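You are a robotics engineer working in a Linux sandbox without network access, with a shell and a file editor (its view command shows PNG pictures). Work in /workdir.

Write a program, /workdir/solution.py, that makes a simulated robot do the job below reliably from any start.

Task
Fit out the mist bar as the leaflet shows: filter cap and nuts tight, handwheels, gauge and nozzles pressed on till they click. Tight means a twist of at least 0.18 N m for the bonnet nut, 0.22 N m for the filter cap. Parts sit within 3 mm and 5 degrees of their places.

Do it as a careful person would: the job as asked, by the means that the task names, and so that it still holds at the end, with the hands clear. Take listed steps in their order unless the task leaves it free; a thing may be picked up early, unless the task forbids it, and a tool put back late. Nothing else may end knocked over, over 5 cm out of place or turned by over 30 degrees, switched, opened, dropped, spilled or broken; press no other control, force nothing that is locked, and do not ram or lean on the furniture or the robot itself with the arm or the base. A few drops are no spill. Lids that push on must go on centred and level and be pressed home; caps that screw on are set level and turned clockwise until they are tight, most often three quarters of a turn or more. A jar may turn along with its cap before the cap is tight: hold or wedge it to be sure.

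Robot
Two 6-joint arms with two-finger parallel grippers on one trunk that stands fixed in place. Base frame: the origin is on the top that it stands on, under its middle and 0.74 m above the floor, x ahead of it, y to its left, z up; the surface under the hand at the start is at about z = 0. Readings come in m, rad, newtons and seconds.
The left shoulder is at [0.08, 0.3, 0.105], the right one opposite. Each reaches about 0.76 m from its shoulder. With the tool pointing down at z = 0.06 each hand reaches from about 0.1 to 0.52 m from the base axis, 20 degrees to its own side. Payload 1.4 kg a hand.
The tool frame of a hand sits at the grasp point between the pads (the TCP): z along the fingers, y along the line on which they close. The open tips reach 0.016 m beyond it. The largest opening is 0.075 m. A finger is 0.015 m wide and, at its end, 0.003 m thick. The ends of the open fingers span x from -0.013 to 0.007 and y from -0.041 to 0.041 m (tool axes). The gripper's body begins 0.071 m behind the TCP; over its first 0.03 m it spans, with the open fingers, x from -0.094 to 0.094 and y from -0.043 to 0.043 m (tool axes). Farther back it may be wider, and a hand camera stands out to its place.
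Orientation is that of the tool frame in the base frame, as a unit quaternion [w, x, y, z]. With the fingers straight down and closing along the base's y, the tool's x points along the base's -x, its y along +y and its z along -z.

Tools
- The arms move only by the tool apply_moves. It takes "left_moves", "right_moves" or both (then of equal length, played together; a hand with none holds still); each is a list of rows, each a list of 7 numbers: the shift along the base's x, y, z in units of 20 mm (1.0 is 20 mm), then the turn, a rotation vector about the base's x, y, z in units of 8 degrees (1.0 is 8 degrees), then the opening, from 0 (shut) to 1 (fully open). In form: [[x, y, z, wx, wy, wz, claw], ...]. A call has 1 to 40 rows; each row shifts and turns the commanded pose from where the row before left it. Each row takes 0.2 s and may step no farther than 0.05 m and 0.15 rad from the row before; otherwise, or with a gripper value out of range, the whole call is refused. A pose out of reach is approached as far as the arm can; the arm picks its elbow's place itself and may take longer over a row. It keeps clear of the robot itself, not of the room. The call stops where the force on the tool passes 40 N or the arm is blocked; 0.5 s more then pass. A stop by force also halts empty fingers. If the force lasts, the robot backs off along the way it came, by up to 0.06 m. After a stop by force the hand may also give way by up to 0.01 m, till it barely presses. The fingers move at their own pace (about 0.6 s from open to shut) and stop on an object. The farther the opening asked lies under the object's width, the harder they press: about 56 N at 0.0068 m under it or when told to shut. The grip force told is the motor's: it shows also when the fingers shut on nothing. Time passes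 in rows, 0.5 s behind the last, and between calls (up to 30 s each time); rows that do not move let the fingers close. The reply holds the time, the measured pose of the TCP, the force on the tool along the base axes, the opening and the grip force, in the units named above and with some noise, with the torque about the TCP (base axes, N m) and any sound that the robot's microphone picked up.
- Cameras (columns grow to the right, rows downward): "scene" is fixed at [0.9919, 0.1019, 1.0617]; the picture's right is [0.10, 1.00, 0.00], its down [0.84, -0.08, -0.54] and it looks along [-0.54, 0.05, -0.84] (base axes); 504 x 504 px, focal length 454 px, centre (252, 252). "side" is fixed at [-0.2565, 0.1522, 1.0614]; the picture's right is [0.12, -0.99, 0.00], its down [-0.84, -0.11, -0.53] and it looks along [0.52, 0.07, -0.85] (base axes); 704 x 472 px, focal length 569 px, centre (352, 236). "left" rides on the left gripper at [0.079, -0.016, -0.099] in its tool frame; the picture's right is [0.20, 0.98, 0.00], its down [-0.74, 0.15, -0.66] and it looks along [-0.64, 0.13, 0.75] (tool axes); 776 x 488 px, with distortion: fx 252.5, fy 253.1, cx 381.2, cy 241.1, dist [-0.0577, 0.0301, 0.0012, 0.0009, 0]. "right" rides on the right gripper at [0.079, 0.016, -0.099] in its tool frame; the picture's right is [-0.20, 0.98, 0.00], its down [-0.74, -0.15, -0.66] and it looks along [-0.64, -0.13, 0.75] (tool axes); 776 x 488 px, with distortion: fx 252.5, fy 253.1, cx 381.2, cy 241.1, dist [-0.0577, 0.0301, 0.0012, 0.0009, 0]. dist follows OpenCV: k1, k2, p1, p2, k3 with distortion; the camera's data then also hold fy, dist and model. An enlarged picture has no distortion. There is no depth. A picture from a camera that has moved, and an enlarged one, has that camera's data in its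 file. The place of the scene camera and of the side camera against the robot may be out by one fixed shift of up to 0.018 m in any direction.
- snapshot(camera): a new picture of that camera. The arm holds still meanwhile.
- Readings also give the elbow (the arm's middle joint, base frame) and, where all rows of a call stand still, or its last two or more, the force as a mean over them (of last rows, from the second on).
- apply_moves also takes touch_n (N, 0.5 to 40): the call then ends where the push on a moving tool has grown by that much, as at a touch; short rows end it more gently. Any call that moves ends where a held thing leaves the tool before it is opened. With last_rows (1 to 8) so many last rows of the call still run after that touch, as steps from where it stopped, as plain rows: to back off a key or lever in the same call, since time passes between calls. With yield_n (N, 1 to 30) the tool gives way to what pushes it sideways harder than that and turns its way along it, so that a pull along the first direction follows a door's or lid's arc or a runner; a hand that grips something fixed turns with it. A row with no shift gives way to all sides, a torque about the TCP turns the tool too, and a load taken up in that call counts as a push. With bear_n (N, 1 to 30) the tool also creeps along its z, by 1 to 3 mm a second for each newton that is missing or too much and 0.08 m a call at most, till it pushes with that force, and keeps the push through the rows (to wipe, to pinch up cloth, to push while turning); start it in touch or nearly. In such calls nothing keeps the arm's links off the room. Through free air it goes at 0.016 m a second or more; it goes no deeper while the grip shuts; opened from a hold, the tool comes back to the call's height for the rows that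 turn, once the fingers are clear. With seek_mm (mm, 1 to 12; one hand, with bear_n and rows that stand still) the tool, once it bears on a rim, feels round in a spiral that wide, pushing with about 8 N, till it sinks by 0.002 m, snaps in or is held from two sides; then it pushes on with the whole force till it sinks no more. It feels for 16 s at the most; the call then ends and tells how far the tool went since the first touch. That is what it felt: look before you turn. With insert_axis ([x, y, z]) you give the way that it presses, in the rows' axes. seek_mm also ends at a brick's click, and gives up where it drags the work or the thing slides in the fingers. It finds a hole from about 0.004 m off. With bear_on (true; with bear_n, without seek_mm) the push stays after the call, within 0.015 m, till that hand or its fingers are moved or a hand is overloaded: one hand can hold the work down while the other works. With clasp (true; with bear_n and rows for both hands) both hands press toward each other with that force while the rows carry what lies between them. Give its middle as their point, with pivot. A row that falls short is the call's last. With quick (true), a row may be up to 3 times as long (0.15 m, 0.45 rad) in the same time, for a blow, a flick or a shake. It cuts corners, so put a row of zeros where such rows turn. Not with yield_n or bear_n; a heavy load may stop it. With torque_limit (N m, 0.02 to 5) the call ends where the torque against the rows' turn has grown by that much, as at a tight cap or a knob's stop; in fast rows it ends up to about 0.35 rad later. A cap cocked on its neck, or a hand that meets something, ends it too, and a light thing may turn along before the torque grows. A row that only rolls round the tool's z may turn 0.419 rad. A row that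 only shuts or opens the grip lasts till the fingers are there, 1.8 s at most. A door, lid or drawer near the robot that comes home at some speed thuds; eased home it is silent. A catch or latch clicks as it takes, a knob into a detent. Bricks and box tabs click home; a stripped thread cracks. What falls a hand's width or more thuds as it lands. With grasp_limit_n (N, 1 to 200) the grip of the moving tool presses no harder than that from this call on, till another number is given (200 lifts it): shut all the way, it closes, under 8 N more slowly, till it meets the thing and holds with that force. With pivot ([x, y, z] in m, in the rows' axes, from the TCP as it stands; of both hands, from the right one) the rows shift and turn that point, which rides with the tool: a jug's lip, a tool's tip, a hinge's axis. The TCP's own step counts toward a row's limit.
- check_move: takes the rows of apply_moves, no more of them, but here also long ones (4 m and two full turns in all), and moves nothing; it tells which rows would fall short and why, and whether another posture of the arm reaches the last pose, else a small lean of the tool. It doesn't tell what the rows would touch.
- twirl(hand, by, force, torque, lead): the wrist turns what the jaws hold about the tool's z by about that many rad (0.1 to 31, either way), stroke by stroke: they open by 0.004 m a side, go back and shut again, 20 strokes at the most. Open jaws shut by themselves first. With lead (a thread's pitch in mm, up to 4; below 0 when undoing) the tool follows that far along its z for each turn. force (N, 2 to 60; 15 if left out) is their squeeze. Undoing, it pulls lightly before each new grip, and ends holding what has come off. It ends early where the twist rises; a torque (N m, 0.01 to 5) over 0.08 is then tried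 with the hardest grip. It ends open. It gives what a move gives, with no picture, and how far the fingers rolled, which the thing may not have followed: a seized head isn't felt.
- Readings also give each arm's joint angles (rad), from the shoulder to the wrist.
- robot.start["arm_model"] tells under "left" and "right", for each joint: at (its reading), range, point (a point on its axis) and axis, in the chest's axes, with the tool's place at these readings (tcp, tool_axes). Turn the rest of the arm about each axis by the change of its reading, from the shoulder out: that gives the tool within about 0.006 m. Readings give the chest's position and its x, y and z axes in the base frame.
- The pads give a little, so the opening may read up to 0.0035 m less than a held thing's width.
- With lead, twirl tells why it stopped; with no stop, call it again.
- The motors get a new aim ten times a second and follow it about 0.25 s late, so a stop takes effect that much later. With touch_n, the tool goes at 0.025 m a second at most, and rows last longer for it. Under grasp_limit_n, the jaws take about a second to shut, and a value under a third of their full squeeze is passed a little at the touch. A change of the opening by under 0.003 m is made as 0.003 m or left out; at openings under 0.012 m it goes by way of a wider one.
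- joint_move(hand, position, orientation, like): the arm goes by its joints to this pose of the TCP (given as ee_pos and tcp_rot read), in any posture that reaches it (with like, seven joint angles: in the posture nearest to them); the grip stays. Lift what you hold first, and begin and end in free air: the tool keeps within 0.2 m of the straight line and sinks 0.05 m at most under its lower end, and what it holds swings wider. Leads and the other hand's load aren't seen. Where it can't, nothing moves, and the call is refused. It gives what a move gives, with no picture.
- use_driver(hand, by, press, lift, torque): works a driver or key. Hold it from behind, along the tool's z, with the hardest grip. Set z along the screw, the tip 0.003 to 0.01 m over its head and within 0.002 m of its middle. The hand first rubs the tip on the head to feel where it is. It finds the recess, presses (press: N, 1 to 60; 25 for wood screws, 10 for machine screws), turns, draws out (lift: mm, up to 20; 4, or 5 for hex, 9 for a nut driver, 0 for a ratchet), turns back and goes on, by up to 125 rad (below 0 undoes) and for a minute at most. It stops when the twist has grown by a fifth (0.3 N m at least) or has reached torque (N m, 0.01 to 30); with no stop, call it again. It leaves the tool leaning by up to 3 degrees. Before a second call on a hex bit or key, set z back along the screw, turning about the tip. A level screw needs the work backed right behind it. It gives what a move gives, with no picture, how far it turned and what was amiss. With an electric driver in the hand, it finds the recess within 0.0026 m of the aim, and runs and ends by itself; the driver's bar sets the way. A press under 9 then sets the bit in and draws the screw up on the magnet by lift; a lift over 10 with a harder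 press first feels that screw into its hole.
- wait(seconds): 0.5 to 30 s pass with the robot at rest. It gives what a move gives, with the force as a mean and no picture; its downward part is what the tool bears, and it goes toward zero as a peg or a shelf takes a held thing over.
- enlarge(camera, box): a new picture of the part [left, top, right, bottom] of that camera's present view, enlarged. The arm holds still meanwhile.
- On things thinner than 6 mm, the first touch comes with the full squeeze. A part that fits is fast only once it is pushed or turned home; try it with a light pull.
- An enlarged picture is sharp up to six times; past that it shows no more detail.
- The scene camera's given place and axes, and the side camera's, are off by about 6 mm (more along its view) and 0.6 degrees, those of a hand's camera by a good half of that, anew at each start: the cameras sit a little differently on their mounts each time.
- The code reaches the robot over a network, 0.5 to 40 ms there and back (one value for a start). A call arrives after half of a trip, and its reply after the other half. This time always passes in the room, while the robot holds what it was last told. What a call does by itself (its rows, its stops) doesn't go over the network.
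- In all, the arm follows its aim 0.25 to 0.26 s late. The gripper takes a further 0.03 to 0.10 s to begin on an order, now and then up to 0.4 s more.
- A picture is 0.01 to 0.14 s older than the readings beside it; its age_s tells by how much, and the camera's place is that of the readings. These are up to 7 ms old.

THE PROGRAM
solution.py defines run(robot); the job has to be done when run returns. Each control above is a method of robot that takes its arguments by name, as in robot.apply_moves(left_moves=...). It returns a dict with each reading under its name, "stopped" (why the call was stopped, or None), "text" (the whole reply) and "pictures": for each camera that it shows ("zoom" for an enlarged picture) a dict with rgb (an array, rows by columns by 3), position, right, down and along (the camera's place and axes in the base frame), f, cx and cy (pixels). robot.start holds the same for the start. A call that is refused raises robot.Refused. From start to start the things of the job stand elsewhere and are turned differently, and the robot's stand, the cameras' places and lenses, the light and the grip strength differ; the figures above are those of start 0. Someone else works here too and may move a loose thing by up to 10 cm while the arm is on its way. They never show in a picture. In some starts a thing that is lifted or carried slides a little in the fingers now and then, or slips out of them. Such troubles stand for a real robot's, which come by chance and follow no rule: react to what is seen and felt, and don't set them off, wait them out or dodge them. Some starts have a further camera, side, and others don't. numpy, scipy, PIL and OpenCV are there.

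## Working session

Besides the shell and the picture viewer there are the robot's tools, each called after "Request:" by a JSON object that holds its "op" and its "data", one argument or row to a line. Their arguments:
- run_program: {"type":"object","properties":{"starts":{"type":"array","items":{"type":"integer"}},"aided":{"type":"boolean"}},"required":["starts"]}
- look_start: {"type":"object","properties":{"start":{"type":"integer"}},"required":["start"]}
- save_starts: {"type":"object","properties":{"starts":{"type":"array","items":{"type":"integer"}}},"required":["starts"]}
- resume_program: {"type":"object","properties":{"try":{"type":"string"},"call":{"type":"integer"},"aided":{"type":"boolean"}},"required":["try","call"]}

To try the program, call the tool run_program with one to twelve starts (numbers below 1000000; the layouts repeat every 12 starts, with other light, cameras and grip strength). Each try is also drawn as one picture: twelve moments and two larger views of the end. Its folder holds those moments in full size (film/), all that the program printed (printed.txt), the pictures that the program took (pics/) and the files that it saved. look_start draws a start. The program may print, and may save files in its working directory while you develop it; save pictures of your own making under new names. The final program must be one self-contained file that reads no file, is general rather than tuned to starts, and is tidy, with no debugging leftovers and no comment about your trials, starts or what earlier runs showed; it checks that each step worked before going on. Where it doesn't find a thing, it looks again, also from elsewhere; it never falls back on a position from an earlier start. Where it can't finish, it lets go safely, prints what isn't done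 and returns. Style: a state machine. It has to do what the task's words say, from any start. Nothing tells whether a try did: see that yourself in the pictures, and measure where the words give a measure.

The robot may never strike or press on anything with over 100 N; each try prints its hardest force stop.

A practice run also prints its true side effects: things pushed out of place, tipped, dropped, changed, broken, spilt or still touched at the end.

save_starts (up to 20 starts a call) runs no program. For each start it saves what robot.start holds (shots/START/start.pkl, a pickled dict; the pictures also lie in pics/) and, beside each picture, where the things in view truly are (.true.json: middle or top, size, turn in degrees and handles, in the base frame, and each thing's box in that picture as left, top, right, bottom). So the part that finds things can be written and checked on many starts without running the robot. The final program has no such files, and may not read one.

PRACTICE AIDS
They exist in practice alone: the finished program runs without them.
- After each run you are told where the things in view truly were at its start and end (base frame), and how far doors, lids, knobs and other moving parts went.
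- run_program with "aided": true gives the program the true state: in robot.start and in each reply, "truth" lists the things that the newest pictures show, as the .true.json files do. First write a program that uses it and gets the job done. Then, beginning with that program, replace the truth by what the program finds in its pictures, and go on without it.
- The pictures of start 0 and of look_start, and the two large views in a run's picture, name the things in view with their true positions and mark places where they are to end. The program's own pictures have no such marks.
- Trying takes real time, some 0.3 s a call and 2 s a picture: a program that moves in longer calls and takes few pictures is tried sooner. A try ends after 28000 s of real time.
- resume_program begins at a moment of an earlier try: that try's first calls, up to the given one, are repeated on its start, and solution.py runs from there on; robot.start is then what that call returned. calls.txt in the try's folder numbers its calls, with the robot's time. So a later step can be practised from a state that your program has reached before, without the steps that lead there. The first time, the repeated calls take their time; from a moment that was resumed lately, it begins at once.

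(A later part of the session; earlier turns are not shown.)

```bash
cd /workdir; sed -n 1,340p src/l_job.py
```

```text
# ---------------------------------------------------------------- the job

SQUEEZE = {SCREEN: 25, RING: 25}
FIRMEST = {"lay": 12, "screw": 4, "press": 32}
PITCH, STROKE, FREE_TURN, TIGHT = 2 * MM, 30 * DEG, 990 * DEG, 0.38


class Job:
    """The state machine. Each state does one thing, checks it, and returns the state to go on with."""

    def __init__(self, robot):
        self.robot, self.scene = robot, Scene(robot)
        self.survey, self.chance = Survey(self.scene), np.random.default_rng(2)
        self.todo, self.undone, self.tries = [list(step) for step in STEPS], [], collections.Counter()
        self.move, self.seat, self.tool, self.unchecked = None, None, None, []
        self.slip, self.placed, self.felt = np.eye(4), False, False
        self.level, self.turned, self.ahead, self.sweep, self.twists = 0.0, 0.0, 0.0, 0.0, []

    def run(self):
        state = self.look_round
        while state:
            try:
                state = state()
            except self.robot.Refused:
                state = self.choose if self.may("refusal", 4) else self.finish if state != self.finish else None

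    def may(self, what, most, within=None):
        """Counts a try at something for the present seat, or within one move, and tells whether it is still allowed."""
        self.tries[within or self.seat, what] += 1
        return self.tries[within or self.seat, what] <= most

    # ------------------------------------------------------------ what to do next

    def look_round(self):
        if not (self.survey.find_bar() and self.survey.calibrate()):
            return self.look_round if self.may("survey", 1) else self.finish
        for count in range(12):
            if count >= 4 and self.survey.complete():
                break
            self.survey.look_further()
        note('known', count, [(k.name, len(self.scene.all_of(k))) for k in FIXTURES + PARTS if len(self.scene.all_of(k)) != k.count])  #D
        self.scene.floor, self.unchecked = 0, [thing for thing in self.scene.loose if thing.kind in PARTS]
        return self.choose

    def choose(self):
        scene = self.scene
        if any(arm.held for arm in scene.arms):
            return self.set_aside
        if self.unchecked:
            return self.rescue
        self.todo = [step for step in self.todo if step]
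        if not self.todo:
            return self.finish
        self.seat = max(self.todo[0], key=lambda seat: min(norm((scene.bar @ seat.pose)[:3, 3] - shoulder(side)) for side in SIDES))
        self.move = (plan_levelling(scene, self.seat) or plan_move(scene, self.seat, self.chance)
                     or plan_clearing(scene, self.seat.kind, self.chance))
        if self.move is None:
            note('no move for', self.seat.kind.name, [t.middle * 1e3 for t in scene.all_of(self.seat.kind)])  #D
            return self.search
        m = self.move  #D
        note('MOVE', m.thing.kind.name, m.thing.middle * 1e3, m.arm.side, 'tilt', m.pick.grasps.tilt[m.grasp] / DEG, 'h', m.pick.grasps.pinch[m.grasp] * 1e3, 'skew', m.pick.skew / DEG, 'cost', m.cost, 'seat' if m.seat else 'table', (m.seat or m.put).pose[:3, 3] * 1e3)  #D
        return self.approach if self.may("move", 12) else self.give_up

    def rescue(self):
        """Before anything is fitted, moves a part away from where it would later be hemmed in."""
        thing = self.unchecked[-1]
        self.move = plan_rescue(self.scene, thing, self.chance) if thing in self.scene.loose and self.may("rescue", 6, thing) else None
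        if self.move:
            m = self.move  #D
            note('MOVE', m.thing.kind.name, m.thing.middle * 1e3, m.arm.side, 'tilt', m.pick.grasps.tilt[m.grasp] / DEG, 'skew', m.pick.skew / DEG, 'cost', m.cost, 'RESCUE', m.put.pose[:3, 3] * 1e3)  #D
            return self.approach
        self.unchecked.pop()
        return self.choose

    def search(self):
        """Looks for a part that is missing, or more closely at those for which there is no grasp."""
        scene, kind = self.scene, self.seat.kind
        if not self.may("search", 16):
            return self.give_up
        count, known = self.tries[self.seat, "search"], scene.all_of(kind)
        if kind is RING and kind in scene.astray and not known and self.may("look at neck", 2):
            scene.loose.append(Thing(RING, shifted(scene.bar @ NECK.pose, 0.016 * UP)))
            return self.choose
        if count > 3:
            scene.astray.add(kind)
        if count % 6 == 0:
            scene.unseen = np.maximum(scene.unseen, 0.6)
        self.survey.look_further(np.array([known[count // 2 % len(known)].middle]) if known and count % 2 else None)
        return self.choose

    def give_up(self):
        """Leaves out the present seat, and what would have to go on top of it."""
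        left = [seat for step in self.todo for seat in step if norm(seat.pose[:2, 3] - self.seat.pose[:2, 3]) < MM]
        note('GIVE UP', [seat.kind.name for seat in left])  #D
        self.undone += left
        self.todo = [[seat for seat in step if seat not in left] for step in self.todo]
        return self.choose

    def finish(self):
        if self.move and self.move.arm.held:
            self.leave()
        for arm in self.scene.arms:
            self.park(arm)
        left = self.undone + [seat for step in self.todo for seat in step]
        print("Not done: " + ", ".join(seat.kind.name for seat in left) if left else "All parts are fitted.")

    def park(self, arm):
        return np.abs(arm.joints - PARKED).max() < 0.15 or Room(self.scene, arm).travel(PARKED)

    def hover(self, arm, tool, then=None):
        """Takes the tool to a pose by a free way, if it may then go straight on to another."""
        joints, inside = arm.solve(tool)
        onward = [] if then is None else [(arm.line_to(then, tool), SLOW)]
        return inside > 0 and Room(self.scene, arm).travel(joints, onward, rest=3)

    # ------------------------------------------------------------ picking up

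    def approach(self):
        move = self.move
        arm, self.tool = move.arm, move.pick.tool(move.grasp)
        self.park(self.scene.other(arm))
        arm.anchor()
        if Room(self.scene, arm).clear(arm.joints[None], hand_balls(arm.side, move.pick.opening))[0][0] > 4 * MM or self.park(arm):
            arm.grip(move.pick.opening)
        if self.hover(arm, arm.raised(self.tool, RISE), self.tool):
            return self.aim_across if move.pick is move.put else self.aim
        note('NO WAY')  #D
        arm.failures.append((self.tool, 8))
        self.tries[self.seat, "move"] -= 0.75
        return self.choose

    def aim(self):
        """Measures the part and its neighbours from above it, and checks that the grasp is still a good one."""
        scene, move = self.scene, self.move
        arm, thing, planned = move.arm, move.thing, move.pick.tool(move.grasp)
        for count in range(4):
            view = scene.look(arm, thing.middle, 0.075)
            scene.see_bar(view)
            found = scene.find_again(view, thing)
            shot(view, 'pick', [thing])  #D
            if not found:
                arm.failures.append((planned, 2))
                return self.look_back
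            if count == 0:
                scene.notice(view, sure=thing)
            wanted = levelled(thing.pose) @ inverse(move.pick.pose) @ planned
            note('seen', (wanted - planned)[:3, 3] * 1e3, 'slip', (view.slip @ wanted - wanted)[:3, 3] * 1e3, 'arm off', step_between(arm.raised(view.slip @ wanted, RISE), arm.pose) * 1e3)  #D
            if norm(step_between(planned, wanted) * [1, 1, 1, 0.2, 0.2, 0.2]) > 0.03 or not move.pick.allows(scene, thing, wanted, move.grasp):
                return self.choose
            self.slip, wanted = view.slip, view.slip @ wanted
            self.tool, off = arm.unswung(wanted, (0, 0, 0.009)), norm((arm.raised(wanted, RISE) - arm.pose)[:2, 3])
            if off < 6 * MM and (self.tool is not wanted or count == 3):
                if Room(scene, arm).permits((arm.line_to(self.tool), SLOW)):
                    return self.reach_ring if thing.kind is RING else self.reach
                break
            if not (self.hover(arm, arm.raised(wanted, RISE)) if off > 0.01 else arm.go(arm.raised(wanted, RISE), rest=3)):
                break
        arm.failures.append((planned, 8))
        return self.choose

    def look_back(self):
        """Looks round for a part that isn't where it was."""
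        scene, arm, thing = self.scene, self.move.arm, self.move.thing
        note('NOT THERE')  #D
        thing.blur, thing.sightings, thing.absences = 0.01, 0, thing.absences + 1
        scene.notice(scene.look(arm))
        if thing in scene.loose and thing.absences > 2:
            scene.loose.remove(thing)
        scene.miss(thing.middle)
        self.survey.look_further(np.array([thing.middle]))
        return self.choose

    def reach(self):
        """Brings the open fingers down round the part, the last bit by feel. A hand that is rolled over a lying part
        comes to stand on its lower finger, and gets further down as the fingers narrow."""
        move = self.move
        arm, lying, width = move.arm, move.thing.lying, move.pick.grasps.width[move.grasp]
        goal = carry(self.tool, TIP) - (4 if move.pick.grasps.endwise else 1.5 * lying) * MM * UP
        if arm.solve(self.tool)[0][2] < STRETCHED and not lying:
            there = arm.creep(TIP, goal)
        else:
            above, near = arm.raised(self.tool, 0.8 * RISE), arm.raised(self.tool, arm.doubt_in_height(self.tool))
            arm.follow((arm.line_to(above), 0.012), (arm.line_to(near, above), 0.008))
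            note('near', (carry(arm.pose, TIP) - goal) * 1e3, 'for', (near - self.tool)[2, 3] * 1e3)  #D
            high = np.inf
            for _ in range(4):
                if high < 0.01 and lying and abs(self.tool[2, 1]) > 0.15:
                    arm.grip(max((arm.opening + width) / 2, width + 6 * MM))
                arm.nudge(TIP, goal, 1.2 * MM)
                arm.dip(TIP, carry(arm.pose, TIP)[2] - goal[2])
                high = carry(arm.pose, TIP)[2] - goal[2]
                note('stage', (carry(arm.pose, TIP) - goal) * 1e3, arm.gap * 1e3, arm.read * 1e3)  #D
                if high < 3.5 * MM:
                    break
            there = high < 8 * MM
        note('down', (carry(arm.pose, TIP) - goal) * 1e3, step_between(self.tool, arm.pose)[3:] / DEG)  #D
        return self.grasp if there else self.missed

    def reach_ring(self):
        """Brings one fingertip down inside the ring and one outside it, till they stand on what it lies on."""
        scene, move = self.scene, self.move
        arm, ring = move.arm, move.thing
        for aside in np.array([0.6, -0.4, 1.6]) * MM:
            arm.go(arm.raised(self.tool, 0.019 if move.pick.skew else 0.0095), 0.01, rest=3)
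            before, view = carry(self.slip, ring.middle), scene.look(arm, ring.middle, 0.045, slip=self.slip)
            scene.find_again(view, ring)
            self.slip, middle = view.slip, carry(view.slip, ring.middle)
            self.tool = shifted(self.tool, middle - before)
            out = unit((carry(self.tool, CORNER) - middle) * [1, 1, 0])
            ground = carry(self.tool, CORNER) + aside * out
            arm.nudge(CORNER, ground + 4.5 * MM * UP, 0.4 * MM)
            arm.dip(CORNER, carry(arm.pose, CORNER)[2] - ground[2] + 3 * MM)
            note('ring tip', (carry(arm.pose, CORNER) - ground) @ np.c_[out, np.cross(UP, out), UP] * 1e3, 'moved', (middle - before) * 1e3)  #D
            if carry(arm.pose, CORNER)[2] < ground[2] + 3.3 * MM:
                return self.grasp
        return self.missed

    def grasp(self):
        """Shuts the fingers, lifts the part and checks that it has come along."""
        scene, move = self.scene, self.move
        arm, thing, grasps, tool = move.arm, move.thing, move.pick.grasps, move.arm.pose
        arm.grip(0, grasp_limit_n=30 if grasps.endwise else SQUEEZE.get(thing.kind, 55))
        width = grasps.width[move.grasp]
        note('gap', arm.gap * 1e3, 'width', width * 1e3, 'force', arm.reply[arm.side + '_grasp_force'], step_between(tool, arm.pose) * 1e3)  #D
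        if not -min(4 * MM, 0.4 * width) < arm.gap + 1.2 * MM - width < min(4 * MM, 0.4 * width) + 0.025 * abs(move.pick.skew):
            return self.missed
        planned, pinch = grasps.in_tool[move.grasp], grasps.pinch[move.grasp] * UP
        seen = planned if move.pick.skew else inverse(tool) @ self.slip @ levelled(thing.pose)
        place = carry(seen, pinch) * [1, 0, 1] + carry(planned, pinch) * [0, 1, 0]
        swing = turn_onto(unit(planned[:3, 2] * [1, 0, 1]), unit(seen[:3, 2] * [1, 0, 1]))
        thing.in_tool = frame(swing @ planned[:3, :3], place) @ frame(None, -pinch)
        thing.planned, thing.width, arm.held = planned, min(arm.gap, width), thing
        scene.loose.remove(thing)
        arm.go(arm.raised(arm.pose, RISE), 0.012, free=False)
        if self.sight() or self.holds():
            return self.bring
        arm.held = None
        scene.loose.append(thing)
        return self.missed

    def holds(self):
        arm = self.move.arm
        return arm.gap > min(0.6 * arm.held.width, 6 * MM)

    def missed(self):
        move = self.move
        note('MISSED')  #D
        move.arm.failures.append((self.tool, 3))
        move.arm.grip(move.pick.opening)
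        move.arm.go(move.arm.raised(move.arm.pose, max((self.tool - move.arm.pose)[2, 3] + RISE, 0)), 0.012, free=False)
        found = self.scene.find_again(self.scene.look(move.arm, move.thing.middle, 0.075, slip=self.slip), move.thing)
        if not found:
            self.scene.astray.add(move.thing.kind)
        return self.choose if found else self.look_back

    def lost(self):
        """Looks for a part that has left the fingers."""
        scene, arm, thing = self.scene, self.move.arm, self.move.thing
        note('LOST', arm.gap * 1e3)  #D
        places = np.array([thing.middle, arm.pose[:3, 3]]) * [1, 1, 0]
        arm.held = None
        arm.follow(free=False, rest=0)
        scene.astray.add(thing.kind)
        for place in np.linspace(*places, 4):
            scene.miss(place, 0.16)
        self.survey.look_further(places[1:])
        self.survey.look_further()
        return self.choose

    # ------------------------------------------------------------ carrying

    def goal(self):
        """The pose in which the held part is to end, as the arm's own readings have it."""
        move = self.move
        return shifted(self.slip @ self.scene.bar @ move.seat.pose, move.parallax) if move.seat else move.put.pose

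    def foot(self):
        """Where the held part's foot is against its goal, and how its axis leans."""
        part = inverse(self.goal()) @ self.move.arm.pose @ self.move.thing.in_tool
        return np.r_[part[:3, 3], part[:2, 2]]

    def tool_for(self, height, like=None):
        """The pose of the tool, near another, that holds the part in line over its goal with its foot so much higher."""
        goal, in_tool = shifted(self.goal(), height * UP), self.move.thing.in_tool
        part = (self.move.arm.pose if like is None else like) @ in_tool
        return frame(turn_onto(part[:3, 2], goal[:3, 2]) @ part[:3, :3], goal[:3, 3]) @ inverse(in_tool)

    def sight(self, seat=None):
        """Measures the held part, and the post of a seat, in one picture. Tells whether the part is there."""
        scene, move = self.scene, self.move
        points = carry(move.arm.pose @ move.thing.in_tool, move.thing.kind.skin.points)
        if seat:
            points = np.r_[points, [carry(self.goal(), (min(seat.entry - 0.035, 0.03) - seat.home) * UP)]]
        view = scene.look(move.arm, points, 0.014, slip=self.slip)
        seen = self.holds() and scene.see_held(view, max(abs(move.pick.skew) / 2, (15 if move.thing.kind is RING else 2) * DEG))
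        if seat and scene.see_seat(view, seat):
            self.slip, self.placed = view.slip, True
        note('sight', self.foot() * 1e3 if seat else '', truth_of(self))  #D
        return seen

    def slid(self):
        """Tells whether the part sits so differently in the fingers that the way to put it has to be chosen anew."""
        thing = self.move.thing
        return norm(carry(thing.in_tool, thing.kind.middle) - carry(thing.planned, thing.kind.middle)) > 4 * MM or (
            angle_between(thing.in_tool[:3, 2], thing.planned[:3, 2]) > 6 * DEG)

    def bring(self):
        """Carries the part to above its goal."""
        scene, move = self.scene, self.move
        arm, seat = move.arm, move.seat
        if self.slid():
            return self.rethink
        self.slip, self.placed, move.parallax = np.eye(4), False, np.zeros(3)
        lift = (move.put.pose - self.goal())[2, 3] + move.put.rise - 3 * MM
        there = self.hover(arm, self.tool_for(lift, move.put.tool(move.grasp)))
        if not self.holds():
            return self.lost
        if not there:
            return self.baulk
        if not seat:
            return self.put_down
        view = scene.look(arm)
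        scene.see_bar(view)
        self.slip = view.slip
        note('bar', 'slip', (self.goal() - scene.bar @ seat.pose)[:3, 3] * 1e3)  #D
        return self.align

    def baulk(self):
        """Counts it against the way in which the hand stands at the goal that the part couldn't be put there."""
        note('BAULK')  #D
        self.move.arm.failures.append((self.move.put.tool(self.move.grasp), 5))
        return self.rethink

    def rethink(self):
        """Chooses anew how the hand is to stand at the goal, for the part as it now sits in the fingers."""
        move = self.move
        arm, seat, thing, room = move.arm, move.seat, move.thing, Room(self.scene, move.arm, slack=0.5)
        bearable = move.put.best[move.grasp] + (24 if thing.kind is RING else 8)
```

```bash
cd /workdir; sed -n 340,667p src/l_job.py
```

```text
        bearable = move.put.best[move.grasp] + (24 if thing.kind is RING else 8)
        if seat and norm(self.foot()[:2]) < 0.03 and self.foot()[2] < seat.over - seat.home + 8 * MM:
            arm.go(shifted(arm.pose, (seat.over - seat.home + 0.012 - self.foot()[2]) * UP), 0.01, free=False)
        move.put = seat_station(room, seat) if seat else Station(room, thing.kind, move.put.pose, 0.01)
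        move.grasp, thing.planned = 0, thing.in_tool
        note('rethink: cost', move.put.best[0], bearable)  #D
        return self.bring if move.put.best[0] < bearable and self.may("rethink", 4, move) else self.set_aside

    def set_aside(self):
        """Chooses a place on the table for a held part that can't go to its goal."""
        scene, move = self.scene, self.move
        arm, thing = move.arm, move.thing
        note('SET ASIDE')  #D
        as_held = frame((arm.pose @ thing.in_tool)[:3, :3])
        as_held[2, 3] = MM - carry(as_held, thing.kind.skin.points)[:, 2].min()
        thing.pose = arm.pose @ thing.in_tool
        for rests in (thing.kind.rests, [as_held]) * self.may("set aside", 3, move):
            stations = [Station(Room(scene, arm), thing.kind, pose, 0.01) for pose, _ in free_places(scene, thing, rests, self.chance, 30)]
            if any(np.isfinite(station.best[0]) for station in stations):
                move.put = min(stations, key=lambda station: station.best[0])
                move.seat, move.grasp, thing.planned = None, 0, thing.in_tool
                self.tries[move, "rethink"] = 2
                return self.bring
        return self.leave

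    def leave(self):
        """Lowers a part for which there is no good place down to whatever is under it, and lets it go."""
        arm, thing = self.move.arm, self.move.thing
        note('LEAVE')  #D
        room, path = Room(self.scene, arm), arm.line_to(shifted(arm.pose, -arm.pose[2, 3] * UP))
        free = np.minimum(np.minimum(*room.clear(path, room.tool_balls())), arm.inside(path)) > 0
        arm.follow((np.r_[[arm.joints], path[np.cumprod(free) > 0]], SLOW), free=False)
        thing.pose, self.slip = arm.pose @ thing.in_tool, np.eye(4)
        on_neck = thing.kind is RING and self.move.seat and norm(self.foot()[:2]) < 0.02
        self.let_go()
        return self.inspect_ring if on_neck else self.loosen

    def put_down(self):
        """Sets the part on the table."""
        scene, move = self.scene, self.move
        arm, thing = move.arm, move.thing
        self.sight()
        if not self.holds():
            return self.lost
        if self.slid():
            return self.rethink
        arm.go(self.tool_for(2 * MM + arm.doubt_in_height(self.tool_for(0))), 0.006, rest=3)
        arm.dip(thing.in_tool[:3, 3], (arm.pose @ thing.in_tool - self.goal())[2, 3] + 9 * MM)
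        note('put down', (arm.pose @ thing.in_tool - self.goal())[:3, 3] * 1e3)  #D
        thing.pose = shifted(levelled(move.put.pose), (arm.pose @ thing.in_tool - self.goal())[:3, 3] * [1, 1, 0])
        thing.blur, thing.level = 3 * MM, thing.middle[2]
        scene.loose.append(thing)
        self.let_go()
        if scene.find_again(scene.look(arm, thing.middle, 0.075), thing):
            return self.choose
        scene.astray.add(thing.kind)
        return self.look_back

    def let_go(self):
        arm = self.move.arm
        arm.follow(free=False, rest=0)
        arm.grip(max(self.move.put.opening, 0.011))
        arm.held = None
        arm.go(shifted(arm.pose, self.move.put.rise * UP), 0.012, free=False)

    # ------------------------------------------------------------ fitting

    def align(self):
        """Brings the part's foot over the mouth of its seat."""
        move = self.move
        arm, seat, mouth = move.arm, move.seat, move.seat.entry - move.seat.home
        for _ in range(6):
            seen = self.sight(seat)
            if not self.holds():
                return self.lost
            if self.slid():
                return self.rethink
            if not seen and not self.may("part unseen", 2, move):
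                return self.baulk
            foot = self.foot()
            off, lean, height = norm(foot[:2]), norm(foot[3:]), foot[2] - mouth
            if seen and off < 3.5 * MM and lean < 2 * DEG and 2 * MM < height < 9 * MM:
                break
            level = mouth + 5 * MM if off < 3.5 * MM or seat.over == seat.entry else max(foot[2], mouth + 5 * MM)
            arm.go(arm.unswung(self.tool_for(level), move.thing.in_tool[:3, 3]), 0.008, rest=3)
        else:
            if not self.may("out of line", 1, move) or off > 6 * MM:
                return self.baulk
        if not self.placed and self.may("seat unseen", 4):
            return self.baulk
        return self.lay_ring if seat.kind is RING else self.enter

    def enter(self):
        """Aims the foot finely and lowers it into the mouth."""
        move = self.move
        arm, seat, foot = move.arm, move.seat, move.thing.in_tool[:3, 3]
        mouth, misses = seat.entry - seat.home, self.tries[move, "miss"]
        aside = 1.5 * MM * (misses > 1) * rot_z(2.4 * misses)[0]
        arm.nudge(foot, carry(self.goal(), (mouth - MM) * UP + aside), 0.5 * MM)
        note('nudged', self.foot() * 1e3)  #D
        arm.dip(foot, self.foot()[2] - mouth + 5.5 * MM)
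        note('dipped', self.foot() * 1e3, 'depth', (mouth - self.foot()[2]) * 1e3)  #D
        if self.foot()[2] > mouth - 2.6 * MM:
            arm.go(shifted(arm.pose, -2.5 * MM * UP), 0.004, free=False, push=pushing(carry(arm.pose, foot), 4))
            note('pushed', self.foot() * 1e3, 'depth', (mouth - self.foot()[2]) * 1e3)  #D
        return self.push_home if self.foot()[2] < mouth - 2.6 * MM and norm(self.foot()[:2]) < 5 * MM else self.back_off

    def back_off(self):
        """Lifts a part that has missed the mouth. As its foot stood on the rim, what it seemed to be higher or lower
        than that tells by how much the camera misjudges its distance."""
        move = self.move
        arm, seat, mouth = move.arm, move.seat, move.seat.entry - move.seat.home
        if self.sight(seat) and abs(self.foot()[2] - mouth) < 4.5 * MM:
            line = unit(carry(arm.pose, move.thing.in_tool[:3, 3]) - (arm.pose @ arm.camera_in_tool())[:3, 3])
            move.parallax += line * (self.foot()[2] - mouth + 0.5 * MM) / min(line[2], -0.6)
            note('parallax', move.parallax * 1e3, self.foot() * 1e3)  #D
        arm.go(shifted(arm.pose, (mouth + 7 * MM - self.foot()[2]) * UP), 0.006, free=False)
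        return self.align if self.may("miss", 4, move) else self.baulk

    def lay_ring(self):
        """Hooks the ring's far side over the neck, draws it up against that and lets it slide down."""
        move = self.move
        arm, seat = move.arm, move.seat
        mouth, centre = seat.entry - seat.home, move.thing.in_tool[:3, 3]
        far = unit((carry(arm.pose, centre) - carry(arm.pose, CORNER)) * [1, 1, 0])
        level = self.tool_for(mouth + 9 * MM)
        pivot = carry(level, CORNER)
        arm.go(frame(rot_vec(np.cross(UP, far) * 7 * DEG), pivot + far * MM) @ shifted(level, -pivot), 0.008, rest=3)
        arm.nudge(centre, carry(self.goal(), mouth * UP) + far * MM, 0.4 * MM)
        note('ring over', self.foot() * 1e3, 'far', far @ self.goal()[:3, :3], truth_of(self))  #D
        arm.dip(CORNER, carry(arm.pose, CORNER)[2] - self.goal()[2, 3] - mouth + MM)
        note('ring down', self.foot() * 1e3, 'tip', (carry(arm.pose, CORNER)[2] - self.goal()[2, 3] - mouth) * 1e3)  #D
        arm.nudge(centre, carry(self.goal(), self.foot()[2] * UP) - 1.5 * MM * far, 0.4 * MM)
        self.let_go()
        return self.inspect_ring

    def see_ring(self):
        """Measures the ring on the neck. Tells whether it is there, and whether it is down."""
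        scene, ring = self.scene, self.move.thing
        view = scene.look(self.move.arm, carry(self.goal(), [(0, 0, 0.03), (0, 0, -0.01)]), 0.036, slip=self.slip)
        if scene.see_seat(view, NECK):
            self.slip = view.slip
        seen = scene.see_on_neck(view, ring)
        part = inverse(scene.bar @ NECK.pose) @ ring.pose
        note('INSPECT', ring.kind.name, 'seen', seen, part[:3, 3] * 1e3, part[:2, 2] / DEG, truth_of(self))  #D
        return seen, seen and norm(part[:2, 3]) < 4 * MM and part[2, 3] < 4.5 * MM and norm(part[:2, 2]) < 7 * DEG

    def inspect_ring(self):
        """Looks whether the ring has slid down the neck."""
        scene, ring = self.scene, self.move.thing
        ring.pose, ring.blur = shifted(scene.bar @ NECK.pose, 0.012 * UP), MM
        scene.loose.append(ring)
        seen, down = self.see_ring()
        if down or not seen:
            scene.loose.remove(ring)
        return self.accept if down else self.choose if seen else self.lost

    def aim_across(self):
        """Measures a ring that has stayed on the rim, and brings the open fingers down on either side of it."""
        scene, move = self.scene, self.move
        arm, ring, planned = move.arm, move.thing, move.thing.pose
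        view = scene.look(arm)
        scene.see_bar(view)
        self.slip = view.slip
        seen, down = self.see_ring()
        if down or not seen:
            scene.loose.remove(ring)
            return self.accept if down else self.search
        self.tool = self.slip @ shifted(self.tool, ring.middle - carry(planned, RING.middle))
        if abs((ring.pose - planned)[:3, 2] @ self.tool[:3, 1]) > 8 * DEG or ring.sightings == 0:
            ring.sightings += 1
            return self.choose
        arm.go(self.tool, 0.008, rest=3)
        arm.nudge(TIP, carry(self.tool, TIP), 1.2 * MM)
        arm.dip(TIP, (carry(arm.pose, TIP) - carry(self.tool, TIP))[2])
        note('across', step_between(self.tool, arm.pose) * 1e3)  #D
        return self.level_ring

    def level_ring(self):
        """Grips the ring lightly, turns it level round the neck and lets it slide down."""
        arm, ring = self.move.arm, self.move.thing
        arm.grip(2 * RING.radius - 2 * MM, grasp_limit_n=SQUEEZE[RING])
        level = self.slip @ levelling(self.scene.bar, ring) @ inverse(self.slip) @ arm.pose
        note('gripped', arm.gap * 1e3, arm.reply[arm.side + '_grasp_force'], step_between(self.tool, arm.pose) * 1e3)  #D
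        arm.go(level, 0.008, free=False)
        note('levelled', arm.gap * 1e3, arm.reply[arm.side + '_grasp_force'], step_between(level, arm.pose) * 1e3)  #D
        arm.dip(TIP, (carry(arm.pose, TIP) - carry(level, TIP))[2] + 5 * MM)
        self.scene.loose.remove(ring)
        self.let_go()
        return self.inspect_ring

    def push_home(self):
        """Takes the part down its seat, and pushes harder while it sticks."""
        arm, seat, force, lowest = self.move.arm, self.move.seat, 0, np.inf
        self.slip = shifted(self.slip, self.goal()[:3, :2] @ self.foot()[:2])
        arm.heard = ""
        for _ in range(30):
            height = self.foot()[2]
            step = 3 * MM if force else np.clip(height - 2 * MM, 4 * MM, 0.012)
            played = arm.go(self.tool_for(height - step), 0.005, free=False, push=pushing(self.goal()[:3, 3], force))
            note('F', force, self.foot() * 1e3, arm.exerted()[:3], arm.heard)  #D
            force, lowest = force + 4 * (height - self.foot()[2] < 0.4 * step), min(lowest, self.foot()[2])
            astray = not played or self.foot()[2] < -0.01 or norm(self.foot()[:2]) > 7 * MM
            if "snap" in arm.heard or astray or force > FIRMEST[seat.fixing]:
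                break
        leeway = (2 + self.tries[seat, "retake"] if seat.fixing == "lay" else 10) * MM
        self.felt = "snap" in arm.heard or seat.fixing != "press" and not astray and lowest < leeway
        if not self.felt:
            arm.follow(free=False)
            if self.sight(seat) and (norm(self.foot()[:2]) > 4 * MM or self.foot()[2] > (seat.entry - seat.home) / 2):
                return self.back_off
        return self.start_thread if seat.fixing == "screw" else self.release

    def start_thread(self):
        """Finds how far the hand can turn about the seat's axis."""
        self.level, self.turned, self.twists = self.foot()[2], 0.0, []
        room, axis = Room(self.scene, self.move.arm), frame(None, self.goal()[:3, 3])
        tools = axis @ frames(turns(2, np.outer([-1, 1], SPINS[1:23])), np.zeros(3)) @ inverse(axis) @ self.tool_for(0)
        self.ahead, behind = SPINS[np.cumprod(tool_costs(room, tools, self.move.put.opening, self.level) < 9, 1).sum(1)]
        self.sweep = max(self.ahead + behind, 20 * DEG)
        note('thread', self.level * 1e3, 'ahead', self.ahead / DEG, 'sweep', self.sweep / DEG)  #D
        return self.screw

    def turn(self, angle, pace, **options):
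        """Turns the tool clockwise about the seat's axis, at the height that the thread gives. Returns how far it went."""
        arm, axis, before = self.move.arm, frame(None, self.goal()[:3, 3]), self.move.arm.pose
        tool = self.tool_for(max(self.level - PITCH * self.turned / (2 * math.pi), 0))
        angles = np.linspace(0, -angle, 2 + int(abs(angle) / (2 * DEG)))
        arm.follow((solve_joints(arm.side, axis @ frames(turns(2, angles), np.zeros(3)) @ inverse(axis) @ tool)[0], pace), **options)
        went = angle - wrap(angle + step_between(before, arm.pose)[5])
        self.ahead -= went
        return went

    def twist(self, angle):
        """Turns the gripped part, and returns by how much the twist then exceeds that of the free thread."""
        arm = self.move.arm
        went = self.turn(angle, 0.04, free=False, push=pushing(self.goal()[:3, 3], 3))
        self.turned += went
        self.twists.append(arm.wrench[5])
        note('twist', angle / DEG, 'went', went / DEG, 'sum', self.turned / DEG, self.foot() * 1e3, 'read', arm.wrench[5], arm.heard, truth_of(self))  #D
        return arm.wrench[5] - (np.median(self.twists[:-1]) if len(self.twists) > 3 else 0.05)

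    def wind_back(self, angle):
        """Takes a new grip on the part, further back."""
        arm = self.move.arm
        arm.follow(free=False, rest=0)
        arm.grip(self.move.put.opening)
        self.turn(-min(angle, max(self.sweep - self.ahead, 0)), FAST)
        arm.grip(0, grasp_limit_n=55)

    def screw(self):
        """One short stroke, clockwise."""
        if self.ahead < 15 * DEG:
            self.wind_back(self.sweep)
        if not self.holds() or self.turned > 12 * math.pi or not self.may("stroke", 400):
            self.felt = False
            return self.release
        return self.tighten if self.twist(min(self.ahead, STROKE / 2 if self.turned > FREE_TURN else STROKE)) > 0.2 else self.screw

    def tighten(self):
        """Turns on with a fresh grip, in small steps, till the part is surely tight."""
        self.wind_back(max(45 * DEG - self.ahead, 0))
        self.felt = self.holds() and any(self.twist(step * DEG) > TIGHT for step in (8, 9, 11, 14))
        return self.release if self.felt else self.screw

    def release(self):
        move = self.move
        move.thing.pose = shifted(self.scene.bar @ move.seat.pose, max(self.foot()[2], 0) * UP * (not self.felt))
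        self.let_go()
        return self.inspect

    def see_let_go(self):
        """Measures the part that has been let go on its seat. Tells whether it is there, and its pose against its home."""
        scene, seat, thing = self.scene, self.move.seat, self.move.thing
        view = scene.look(self.move.arm, carry(self.goal(), [(0, 0, thing.kind.height), (0, 0, 0.02 - seat.home)]), 0.03, slip=self.slip)
        scene.loose.append(thing)
        if scene.see_seat(view, seat):
            self.slip = view.slip
        scene.loose.remove(thing)
        seen = scene.see_fitted(view, thing)
        part = inverse(scene.bar @ seat.pose) @ thing.pose
        note('INSPECT', thing.kind.name, 'felt', self.felt, 'seen', seen, part[:3, 3] * 1e3, part[:2, 2] / DEG, truth_of(self))  #D
        return seen, part

    def inspect(self):
        """Looks whether the part sits at its home."""
        seat, (seen, part) = self.move.seat, self.see_let_go()
        in_line = norm(part[:2, 3]) < 4 * MM and norm(part[:2, 2]) < 9 * DEG
        self.felt |= seat.fixing == "lay" and seen and part[2, 3] < 1.5 * MM
        high = part[2, 3] > (8 if seat.kind is SCREEN else 3) * MM
        doubted = seen and (high or not in_line) and seat.fixing != "press" and self.may("doubt", 2)
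        if self.felt and not doubted:
            return self.accept
        return self.retake if in_line and (seat.fixing != "press" or self.may("same grasp", 1, self.move)) else self.loosen

    def accept(self):
        seat, thing = self.move.seat, self.move.thing
        note('FITTED', thing.kind.name)  #D
        thing.pose = seat.pose
        self.scene.fitted.append(thing)
        self.todo[0].remove(seat)
        return self.choose

    def retake(self):
        """Takes hold again of a part that stands on its seat but isn't home."""
        move = self.move
        arm, thing = move.arm, move.thing
        if not self.may("retake", 4):
            self.scene.loose.append(thing)
            return self.give_up
        thing.in_tool = thing.planned
        arm.go(self.tool_for(max(thing.pose[2, 3] - move.seat.home, 0)), 0.008, rest=3)
        arm.grip(0, grasp_limit_n=SQUEEZE.get(thing.kind, 55))
        arm.held = thing
        return self.push_home if self.holds() else self.lost

    def loosen(self):
        """Counts a part that has missed its seat, or needs another grasp, among the loose things again."""
        scene, thing = self.scene, self.move.thing
        note('LOOSEN')  #D
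        thing.level = thing.middle[2]
        scene.loose.append(thing)
        scene.astray.add(thing.kind)
        return self.choose if scene.find_again(scene.look(self.move.arm, thing.middle, 0.075, slip=self.slip), thing) else self.look_back


def run(robot):
    Job(robot).run()
```

```bash
cd /workdir; cat src/g_arm.py
```

```text
# ---------------------------------------------------------------- arms

VERBOSE = False  #D
OPEN, STRETCHED = 0.075, 0.65
FAST, SLOW = 0.04, 0.01
STIFFNESS = np.array([80.0, 80, 80, 10, 10, 10])
FRICTION, FRICTION_PER_LOAD = np.array([8, 5, 9, 10, 12, 11]) * MM, np.array([2, 2, 1.5, 7, 7, 7]) * MM
FLEX = np.array([1.1, 1.0, 3.0, 5.0]) * MM
PLAY, SAG = np.array([1.5, 1, 0.4, 1, 1, 1.6]) * MM, np.array([0, -2, -2, -2, 0, 0]) * MM


class Calibration:
    """A Kalman filter for the place of the bar, and for each arm's joint offsets, camera mount, give under load and play at the base."""

    def __init__(self):
        self.state = np.r_[np.zeros(3), np.zeros(12), FLEX, PLAY[0], np.zeros(12), FLEX, PLAY[0]]
        self.loosen()

    def loosen(self):
        arm = [0.01, 0.012, 0.02, 0.03, 0.03, 0.06] + [0.004] * 3 + [0.006] * 3 + [0.0004, 0.0005, 0.003, 0.003, 0.0011]
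        self.doubt = np.diag(np.r_[0.02, 0.02, 0.06, arm, arm] ** 2)

    def of(self, side, state=None):
        return (self.state if state is None else state)[3:].reshape(2, -1)[int(side == "right")]

    def bar(self, state=None):
        x, y, yaw = (self.state if state is None else state)[:3]
        return frame(rot_z(yaw), (x, y, 0))

    def slopes(self, pose_of):
        """How a pose, given as a function of the state, changes with it."""
        pose = pose_of(self.state)
        return np.array([step_between(pose, pose_of(self.state + step)) for step in np.eye(len(self.state)) * 1e-6]).T / 1e-6

    def learn(self, view, solids, seen, others, noise, guess, least=0.45):
        """Fits solids to a view; `seen` gives their pose as a function of the state. Returns the fit if it is sound."""
        pose, slopes = seen(self.state), self.slopes(seen)
        doubt = slopes @ self.doubt @ slopes.T + noise
        reach = np.clip(2.5 * math.sqrt(np.linalg.eigvalsh(doubt[:3, :3])[-1]), 2 * MM, 0.014)
        fit = Fit(view, Body(solids, pose), others, doubt, reach, guess(pose, reach))
        if fit.match < least or fit.points < 30:
            return None
        softening = np.linalg.inv(np.eye(6) + fit.knowledge @ noise)
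        self.doubt = np.linalg.inv(np.linalg.inv(self.doubt) + slopes.T @ softening @ fit.knowledge @ slopes)
        self.doubt = (self.doubt + self.doubt.T) / 2
        self.state = self.state + self.doubt @ slopes.T @ softening @ fit.evidence
        return fit


class Arm:
    """One arm. Poses and joint angles are the true ones as far as the calibration knows them; the aim that is
    sent to the motors leads them by each joint's sag, friction and play."""

    def __init__(self, robot, side, calibration):
        self.robot, self.side, self.calibration = robot, side, calibration
        self.lens = robot.start["pictures"][side]
        self.read, self.lag = None, np.zeros(6)
        self.stickiness, self.push = np.ones(6), np.zeros(6)
        self.take(robot.start)
        self.aim, self.opening, self.adrift, self.heard = self.read.copy(), OPEN, False, ""
        self.mount = inverse(tool_pose(side, self.read)) @ picture_pose(self.lens)
        self.held, self.failures = None, []

    def take(self, reply):
        """Keeps the readings of a reply."""
        side, sign = self.side, -SIDES[self.side]
        q = reply[side + "_joint angles"]
        rough = np.array([sign * q[0], q[1], q[3], q[4], sign * (q[5] - math.pi / 2), sign * q[6]])
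        slopes = jacobian(side, rough)[:3]
        read = rough + slopes.T @ np.linalg.solve(slopes @ slopes.T + 0.12 ** 2 * np.eye(3), reply[side + "_ee_pos"] - tool_pose(side, rough)[:3, 3])
        if self.read is not None:
            self.lag = np.clip(self.lag - (read - self.read) / np.maximum(self.play(), 0.4 * MM), -1, 1)
        self.read, self.gap = read, reply[side + "_finger_gap"]
        self.wrench = np.r_[reply[side + "_contact_force"], reply[side + "_torque"]]
        self.reply = reply

    def play(self, state=None):
        """How far each joint stays behind its reading once it moves; `lag` is the share of that which is taken up."""
        return np.r_[self.calibration.of(self.side, state)[16], PLAY[1:]]

    def bias(self, torques, state=None):
        """How far the joints are beyond their readings when they bear these torques."""
        own = self.calibration.of(self.side, state)
        return own[:6] + np.r_[0, own[12:16], 0] * torques

    def true(self, reading, state=None):
        read, lag = reading
        return read + lag * self.play(state) + self.bias(gravity(self.side, read), state)

    @property
    def joints(self):
        return self.read + self.lag * self.play() + self.bias(gravity(self.side, self.read) - torques_for(self.side, self.read, self.push))

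    @property
    def pose(self):
        return tool_pose(self.side, self.joints)

    def camera_in_tool(self, state=None):
        return stepped(self.mount, self.calibration.of(self.side, state)[6:12])

    def camera(self, reading, state=None):
        return tool_pose(self.side, self.true(reading, state)) @ self.camera_in_tool(state)

    def row(self, step):
        return np.r_[step / np.repeat([0.02, 8 * DEG], 3), self.opening / OPEN].tolist()

    def rows_to(self, aims):
        rows, last = [], self.aim
        for aim in aims:
            span = step_between(*tool_pose(self.side, np.array([last, aim])))
            count = 1 + int(max(norm(span[:3]) / 0.042, norm(span[3:]) / 0.13, np.abs(aim - last).max() / 0.2))
            poses = tool_pose(self.side, np.linspace(last, aim, count + 1))
            rows += [self.row(step_between(a, b)) for a, b in itertools.pairwise(poses)]
            last = aim
        return rows

    def solve(self, poses):
        """The joint angles for tool poses, and how far inside the motors' ranges they are (below 0: out of reach)."""
        joints, beyond = solve_joints(self.side, poses)
        return joints, self.inside(joints) - beyond

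    def inside(self, joints):
        reading = joints - self.bias(0)
        return np.minimum(reading - LOWEST, HIGHEST - reading).min(-1)

    def raised(self, tools, by):
        """Tool poses so much higher. With the arm nearly stretched they swing up about its shoulder, to stay within reach."""
        joints, far = self.solve(tools)[0], np.linalg.norm(tools[..., :2, 3] - shoulder(self.side)[:2], axis=-1) - LINKS[1, 0]
        swung = by * np.interp(joints[..., 2], (0.9, 1.3), (1, 0))
        joints[..., 1] -= swung / far
        return frames(np.eye(3), np.multiply.outer(by - swung, UP)) @ tool_pose(self.side, joints)

    def anchor(self):
        """Tells the motors their aim outright, as after a call that was cut short it is unknown."""
        pose = tool_pose(self.side, self.aim)
        turn = np.roll(Rotation.from_matrix(pose[:3, :3]).as_quat(), 1)
        with contextlib.suppress(self.robot.Refused):
            self.take(self.robot.joint_move(hand=self.side, position=pose[:3, 3].tolist(), orientation=turn.tolist(),
                                            like=self.reply[self.side + "_joint angles"]))
            self.adrift = False

    def send(self, aims, opening=None, **options):
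        """Plays aims (joint angles as read) as rows. Tells whether all of them were played."""
        if self.adrift:
            self.anchor()
        aims = np.clip(aims, LOWEST - [0, 0, 0.07, 0, 0, 0], HIGHEST)
        self.opening = self.opening if opening is None else float(np.clip(opening, 0, OPEN))
        rows, self.aim = self.rows_to(aims), aims[-1]
        for first in range(0, len(rows), 40):
            reply = self.robot.apply_moves(**{self.side + "_moves": rows[first:first + 40]}, **options)
            self.take(reply)
            self.heard += " ".join(line for line in reply["text"].splitlines() if "heard" in line)
            if reply["stopped"] or "out of reach" in reply["text"]:
                note('cut short:', reply['stopped'], [l for l in reply['text'].splitlines() if 'reach' in l])  #D
                self.aim, self.adrift, self.push = self.read.copy(), True, np.zeros(6)
                return False
        return True

    def rows_of(self, legs):
        """The joint angles, row by row, along legs: each is a path of joint angles and its pace in metres a row."""
        goals = [self.joints]
        for path, pace in legs:
            goals += list(eased(self.side, np.r_[goals[-1:], np.atleast_2d(path)], pace))
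        return np.array(goals)

    def leads(self, goals, pushes):
        """The aims that take the joints through some goals while the tool pushes, and for the last of them each joint's
        friction, the way it goes and the angle at which it took that way."""
        aims, last, turned, way, slack = [], goals[0], goals[0], np.zeros(6), -self.lag
        for goal, push in zip(goals[1:], pushes):
            moved = np.abs(goal - last) > 1.5 * MM
            turned = np.where(moved & (np.sign(goal - last) != way), last, turned)
            way, last = np.where(moved, np.sign(goal - last), way), np.where(moved, goal, last)
            slack = np.where(way == 0, slack, way)
            load = torques_for(self.side, goal, push)
            borne = gravity(self.side, goal) - load
            aims.append(goal - self.bias(borne) + SAG + slack * self.play() + way * self.friction(borne) + load / STIFFNESS)
        return aims, self.friction(borne), way, turned

    def reaches(self, *legs):
        """Asks the robot whether it would follow some legs without meeting itself."""
        if self.adrift:
            self.anchor()
        aims = np.array(self.leads(self.rows_of(legs), itertools.repeat(np.zeros(6)))[0])
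        poses = tool_pose(self.side, np.r_[[self.aim], aims[::-(1 + len(aims) // 40)][::-1]])
        rows = [self.row(step_between(a, b)) for a, b in itertools.pairwise(poses)]
        return "every row is in reach" in self.robot.check_move(**{self.side + "_moves": rows})["text"]

    def follow(self, *legs, rest=2, free=True, push=(0,) * 6, **options):
        """Goes along legs while its push (a force, and its moment about the base's origin) changes to the one given.
        In free air it learns the joints' friction."""
        goals, push = list(self.rows_of(legs)), np.array(push, float)
        ramp = 1 + int(norm(push[:3] - self.push[:3]) / 3)
        goals += goals[-1:] * max(ramp + 1 - len(goals), 0)
        aims, friction, way, turned = self.leads(goals, [self.push + (push - self.push) * min(row / ramp, 1) for row in range(1, len(goals))])
        self.push = push
        played = self.send(aims + aims[-1:] * rest + [aims[-1] - way * friction], **options)
        short = (goals[-1] - self.joints) * (np.abs(goals[-1] - turned) > 12 * MM) * np.abs(way)
        note('   short', short * 1e3, 'way', way.astype(int), 'free' if free else '') if VERBOSE else 0  #D
        if played and free and goals[-1][2] > 1.1 and legs and legs[-1][1] < FAST:
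            self.stickiness = np.clip(self.stickiness * (1 + 0.08 * way * np.clip(short, -8 * MM, 8 * MM) / friction), 0.7, 1.4)
        return played

    def exerted(self):  #D
        return np.linalg.lstsq(jacobian(self.side, self.joints).T, STIFFNESS * (self.aim - self.read - SAG), rcond=1e-3)[0]  #D
  #D
    def dip(self, point, depth):
        """Lowers a point of the tool by the shoulder joint alone, step by step till it is there or stands on something.
        The other joints stick and keep it on its way."""
        top, first, slope = carry(self.pose, point)[2], self.joints[1], -self.slopes(point)[2, 1]
        friction, aim = self.friction(gravity(self.side, self.read))[1], self.aim.copy()
        aim[1] = self.read[1] + SAG[1] + 0.7 * friction
        for _ in range(16):
            sunk = top - carry(self.pose, point)[2]
            wrist_gave, shoulder_lags = (self.joints[1] - first) * slope - sunk, ((aim - self.read - SAG)[1] - 1.25 * friction) * slope
            if depth - sunk < 0.6 * MM or wrist_gave > 1.3 * MM or shoulder_lags > 3 * MM:
                break
            aim[1] += np.clip(0.85 * (depth - sunk), 1.2 * MM, 3 * MM) / slope
            if not self.send([aim] * 2):
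                return
        note('   dip', depth * 1e3, 'left', (depth - sunk) * 1e3, 'gave', wrist_gave * 1e3, 'calls', _, 'lead', (aim - self.read - SAG)[1] / friction)  #D
        aim[1] = self.read[1] + SAG[1]
        self.send([aim])

    def friction(self, torques):
        """By how much the aim has to lead each joint to move it while it bears these torques."""
        return (FRICTION + FRICTION_PER_LOAD * np.abs(torques)) * self.stickiness

    def doubt_in_height(self, tool):
        """By how much the shoulder's friction may leave the tool above or below a pose."""
        joints = self.solve(tool)[0]
        return 2 * MM + self.friction(gravity(self.side, joints))[1] * abs(jacobian(self.side, joints)[2, 1]) / 2

    def slopes(self, point):
        """How a point of the tool moves with each joint."""
        slopes = jacobian(self.side, self.joints)
        return slopes[:3] + np.cross(slopes[3:].T, self.pose[:3, :3] @ point).T

    def line_to(self, pose, start=None):
        """The joint angles along a straight line to a pose of the tool."""
        start = self.pose if start is None else start
        span = step_between(start, pose)
        count = 1 + int(max(norm(span[:3]) / 0.004, norm(span[3:]) / 0.04))
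        return solve_joints(self.side, np.array([stepped(start, span * (i + 1) / count) for i in range(count)]))[0]

    def go(self, pose, pace=0.015, **options):
        return self.follow((self.line_to(pose), pace), **options)

    def unswung(self, pose, point):
        """A pose, leaned a little about a point of the tool where that spares a move of the base joint, which moves coarsely."""
        swing, wrist, pivot = self.joints[0], carry(pose, -TCP), carry(pose, point)
        sideways = np.array([-math.sin(swing), math.cos(swing), 0])
        axis = np.cross(wrist - pivot, sideways)
        lean = -axis * ((wrist - shoulder(self.side)) @ sideways) / (axis @ axis)
        return frame(rot_vec(lean), pivot) @ shifted(pose, -pivot) if norm(lean) < 1.3 * DEG else pose

    def nudge(self, point, goal, within):
        """Turns the wrist, which moves more finely than the arm, till a dip would take a point of the tool to a goal."""
        misses = [np.inf] * 2
        for _ in range(6):
            slopes, miss = self.slopes(point)[:, [1, 3, 4]], goal - carry(self.pose, point)
            turn = np.linalg.solve(slopes.T @ slopes + 0.01 ** 2 * np.eye(3), slopes.T @ miss)[1:]
            misses.append(norm(miss - slopes[:, 0] * miss[2] / slopes[2, 0]))
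            if misses[-1] < within or misses[-1] > 0.9 * misses[-3] > 2 * within:
                break
            if not self.follow((self.joints + np.r_[0, 0, 0, np.clip(turn, -0.03, 0.03), 0], FAST)):
                break
        return misses[-1] < within

    def creep(self, point, goal):
        """Lowers a point of the tool to a goal by small joint moves of the shoulder and the wrist, as rows make the
        nearly stretched arm jump. Tells whether it got there."""
        for _ in range(40):
            slopes, miss = self.slopes(point)[:, [1, 3, 4]], goal - carry(self.pose, point)
            lengths = np.linalg.norm(slopes, axis=0)
            left = np.maximum(np.linalg.solve(slopes.T @ slopes + 0.02 ** 2 * np.eye(3), slopes.T @ miss) * lengths, [0, -1, -1])
            note('   creep', miss * 1e3, left * 1e3, self.read[1:5] * 1e3, (self.aim - self.read)[1:5] * 1e3)  #D
            if np.abs(left).max() < 1.5 * MM or (self.aim - self.read)[1] > 0.08:
                break
            step = np.sign(left) * np.clip(0.3 * np.abs(left), MM, 4 * MM) * (np.abs(left) > MM)
            self.aim = self.aim + np.eye(6)[:, [1, 3, 4]] @ (step / lengths)
            self.anchor()
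        return np.abs(left).max() < 4 * MM

    def grip(self, opening, **options):
        """Works the fingers while the arm stands still."""
        self.send([self.aim] * 3, opening, **options)

    def look(self, points=None, margin=0.01, closest=6):
        """A picture from the hand, enlarged on some points (`closest` times at most) if any are given."""
        height, width = self.lens["rgb"].shape[:2]
        reading = (self.read, self.lag)
        pose = self.camera(reading)
        low, high = np.zeros(2), np.array([width, height], float)
        if points is not None:
            local = carry(inverse(pose), np.atleast_2d(points))
            depth = np.maximum(local[:, 2:], 0.03)
            slope = np.clip(local[:, :2] / depth, -1.5, 1.5)
            square = (slope ** 2).sum(1, keepdims=True)
            k1, k2 = self.lens["dist"][:2]
            pixels = slope * (1 + k1 * square + k2 * square ** 2) * self.lens["f"] + [self.lens["cx"], self.lens["cy"]]
            rim = margin / depth * self.lens["f"]
            first, last = (pixels - rim).min(0), (pixels + rim).max(0)
            half = high / 2 * np.clip(((last - first) / high).max(), 1 / closest, 1)
            middle = np.clip((first + last) / 2, half, high - half)
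            low, high = np.maximum(middle - half, 0), np.minimum(middle + half, high)
        reply = self.robot.enlarge(camera=self.side, box=[*map(float, low), *map(float, high)])
        view = View(reply["pictures"]["zoom"], pose)
        view.arm, view.reading, view.gap, view.zoom = self, reading, self.gap, width / (high - low)[0]
        return view


def pushing(point, force):
    """A downward push at a point."""
    return -force * np.r_[UP, np.cross(point, UP)]


def eased(side, path, pace):
    """The rows that lead along a path of joint angles, beginning and ending gently."""
    travel = np.linalg.norm(np.diff(tool_pose(side, path)[:, :3, 3], axis=0), axis=1)
    along = np.r_[0, np.cumsum(np.maximum(travel, 0.3 * np.linalg.norm(np.diff(path, axis=0), axis=1)) + 1e-9)]
    count = math.ceil(along[-1] / pace) + 2 * (along[-1] > pace)
    steps = np.minimum(np.minimum(np.arange(count) + 1, count - np.arange(count)), 3)
    return np.array([np.interp(np.cumsum(steps) / steps.sum() * along[-1], along, angles) for angles in path.T]).T


def picture_pose(picture):
    axes = np.c_[picture["right"], picture["down"], picture["along"]]
    return frame(Rotation.from_matrix(axes).as_matrix(), picture["position"])
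```

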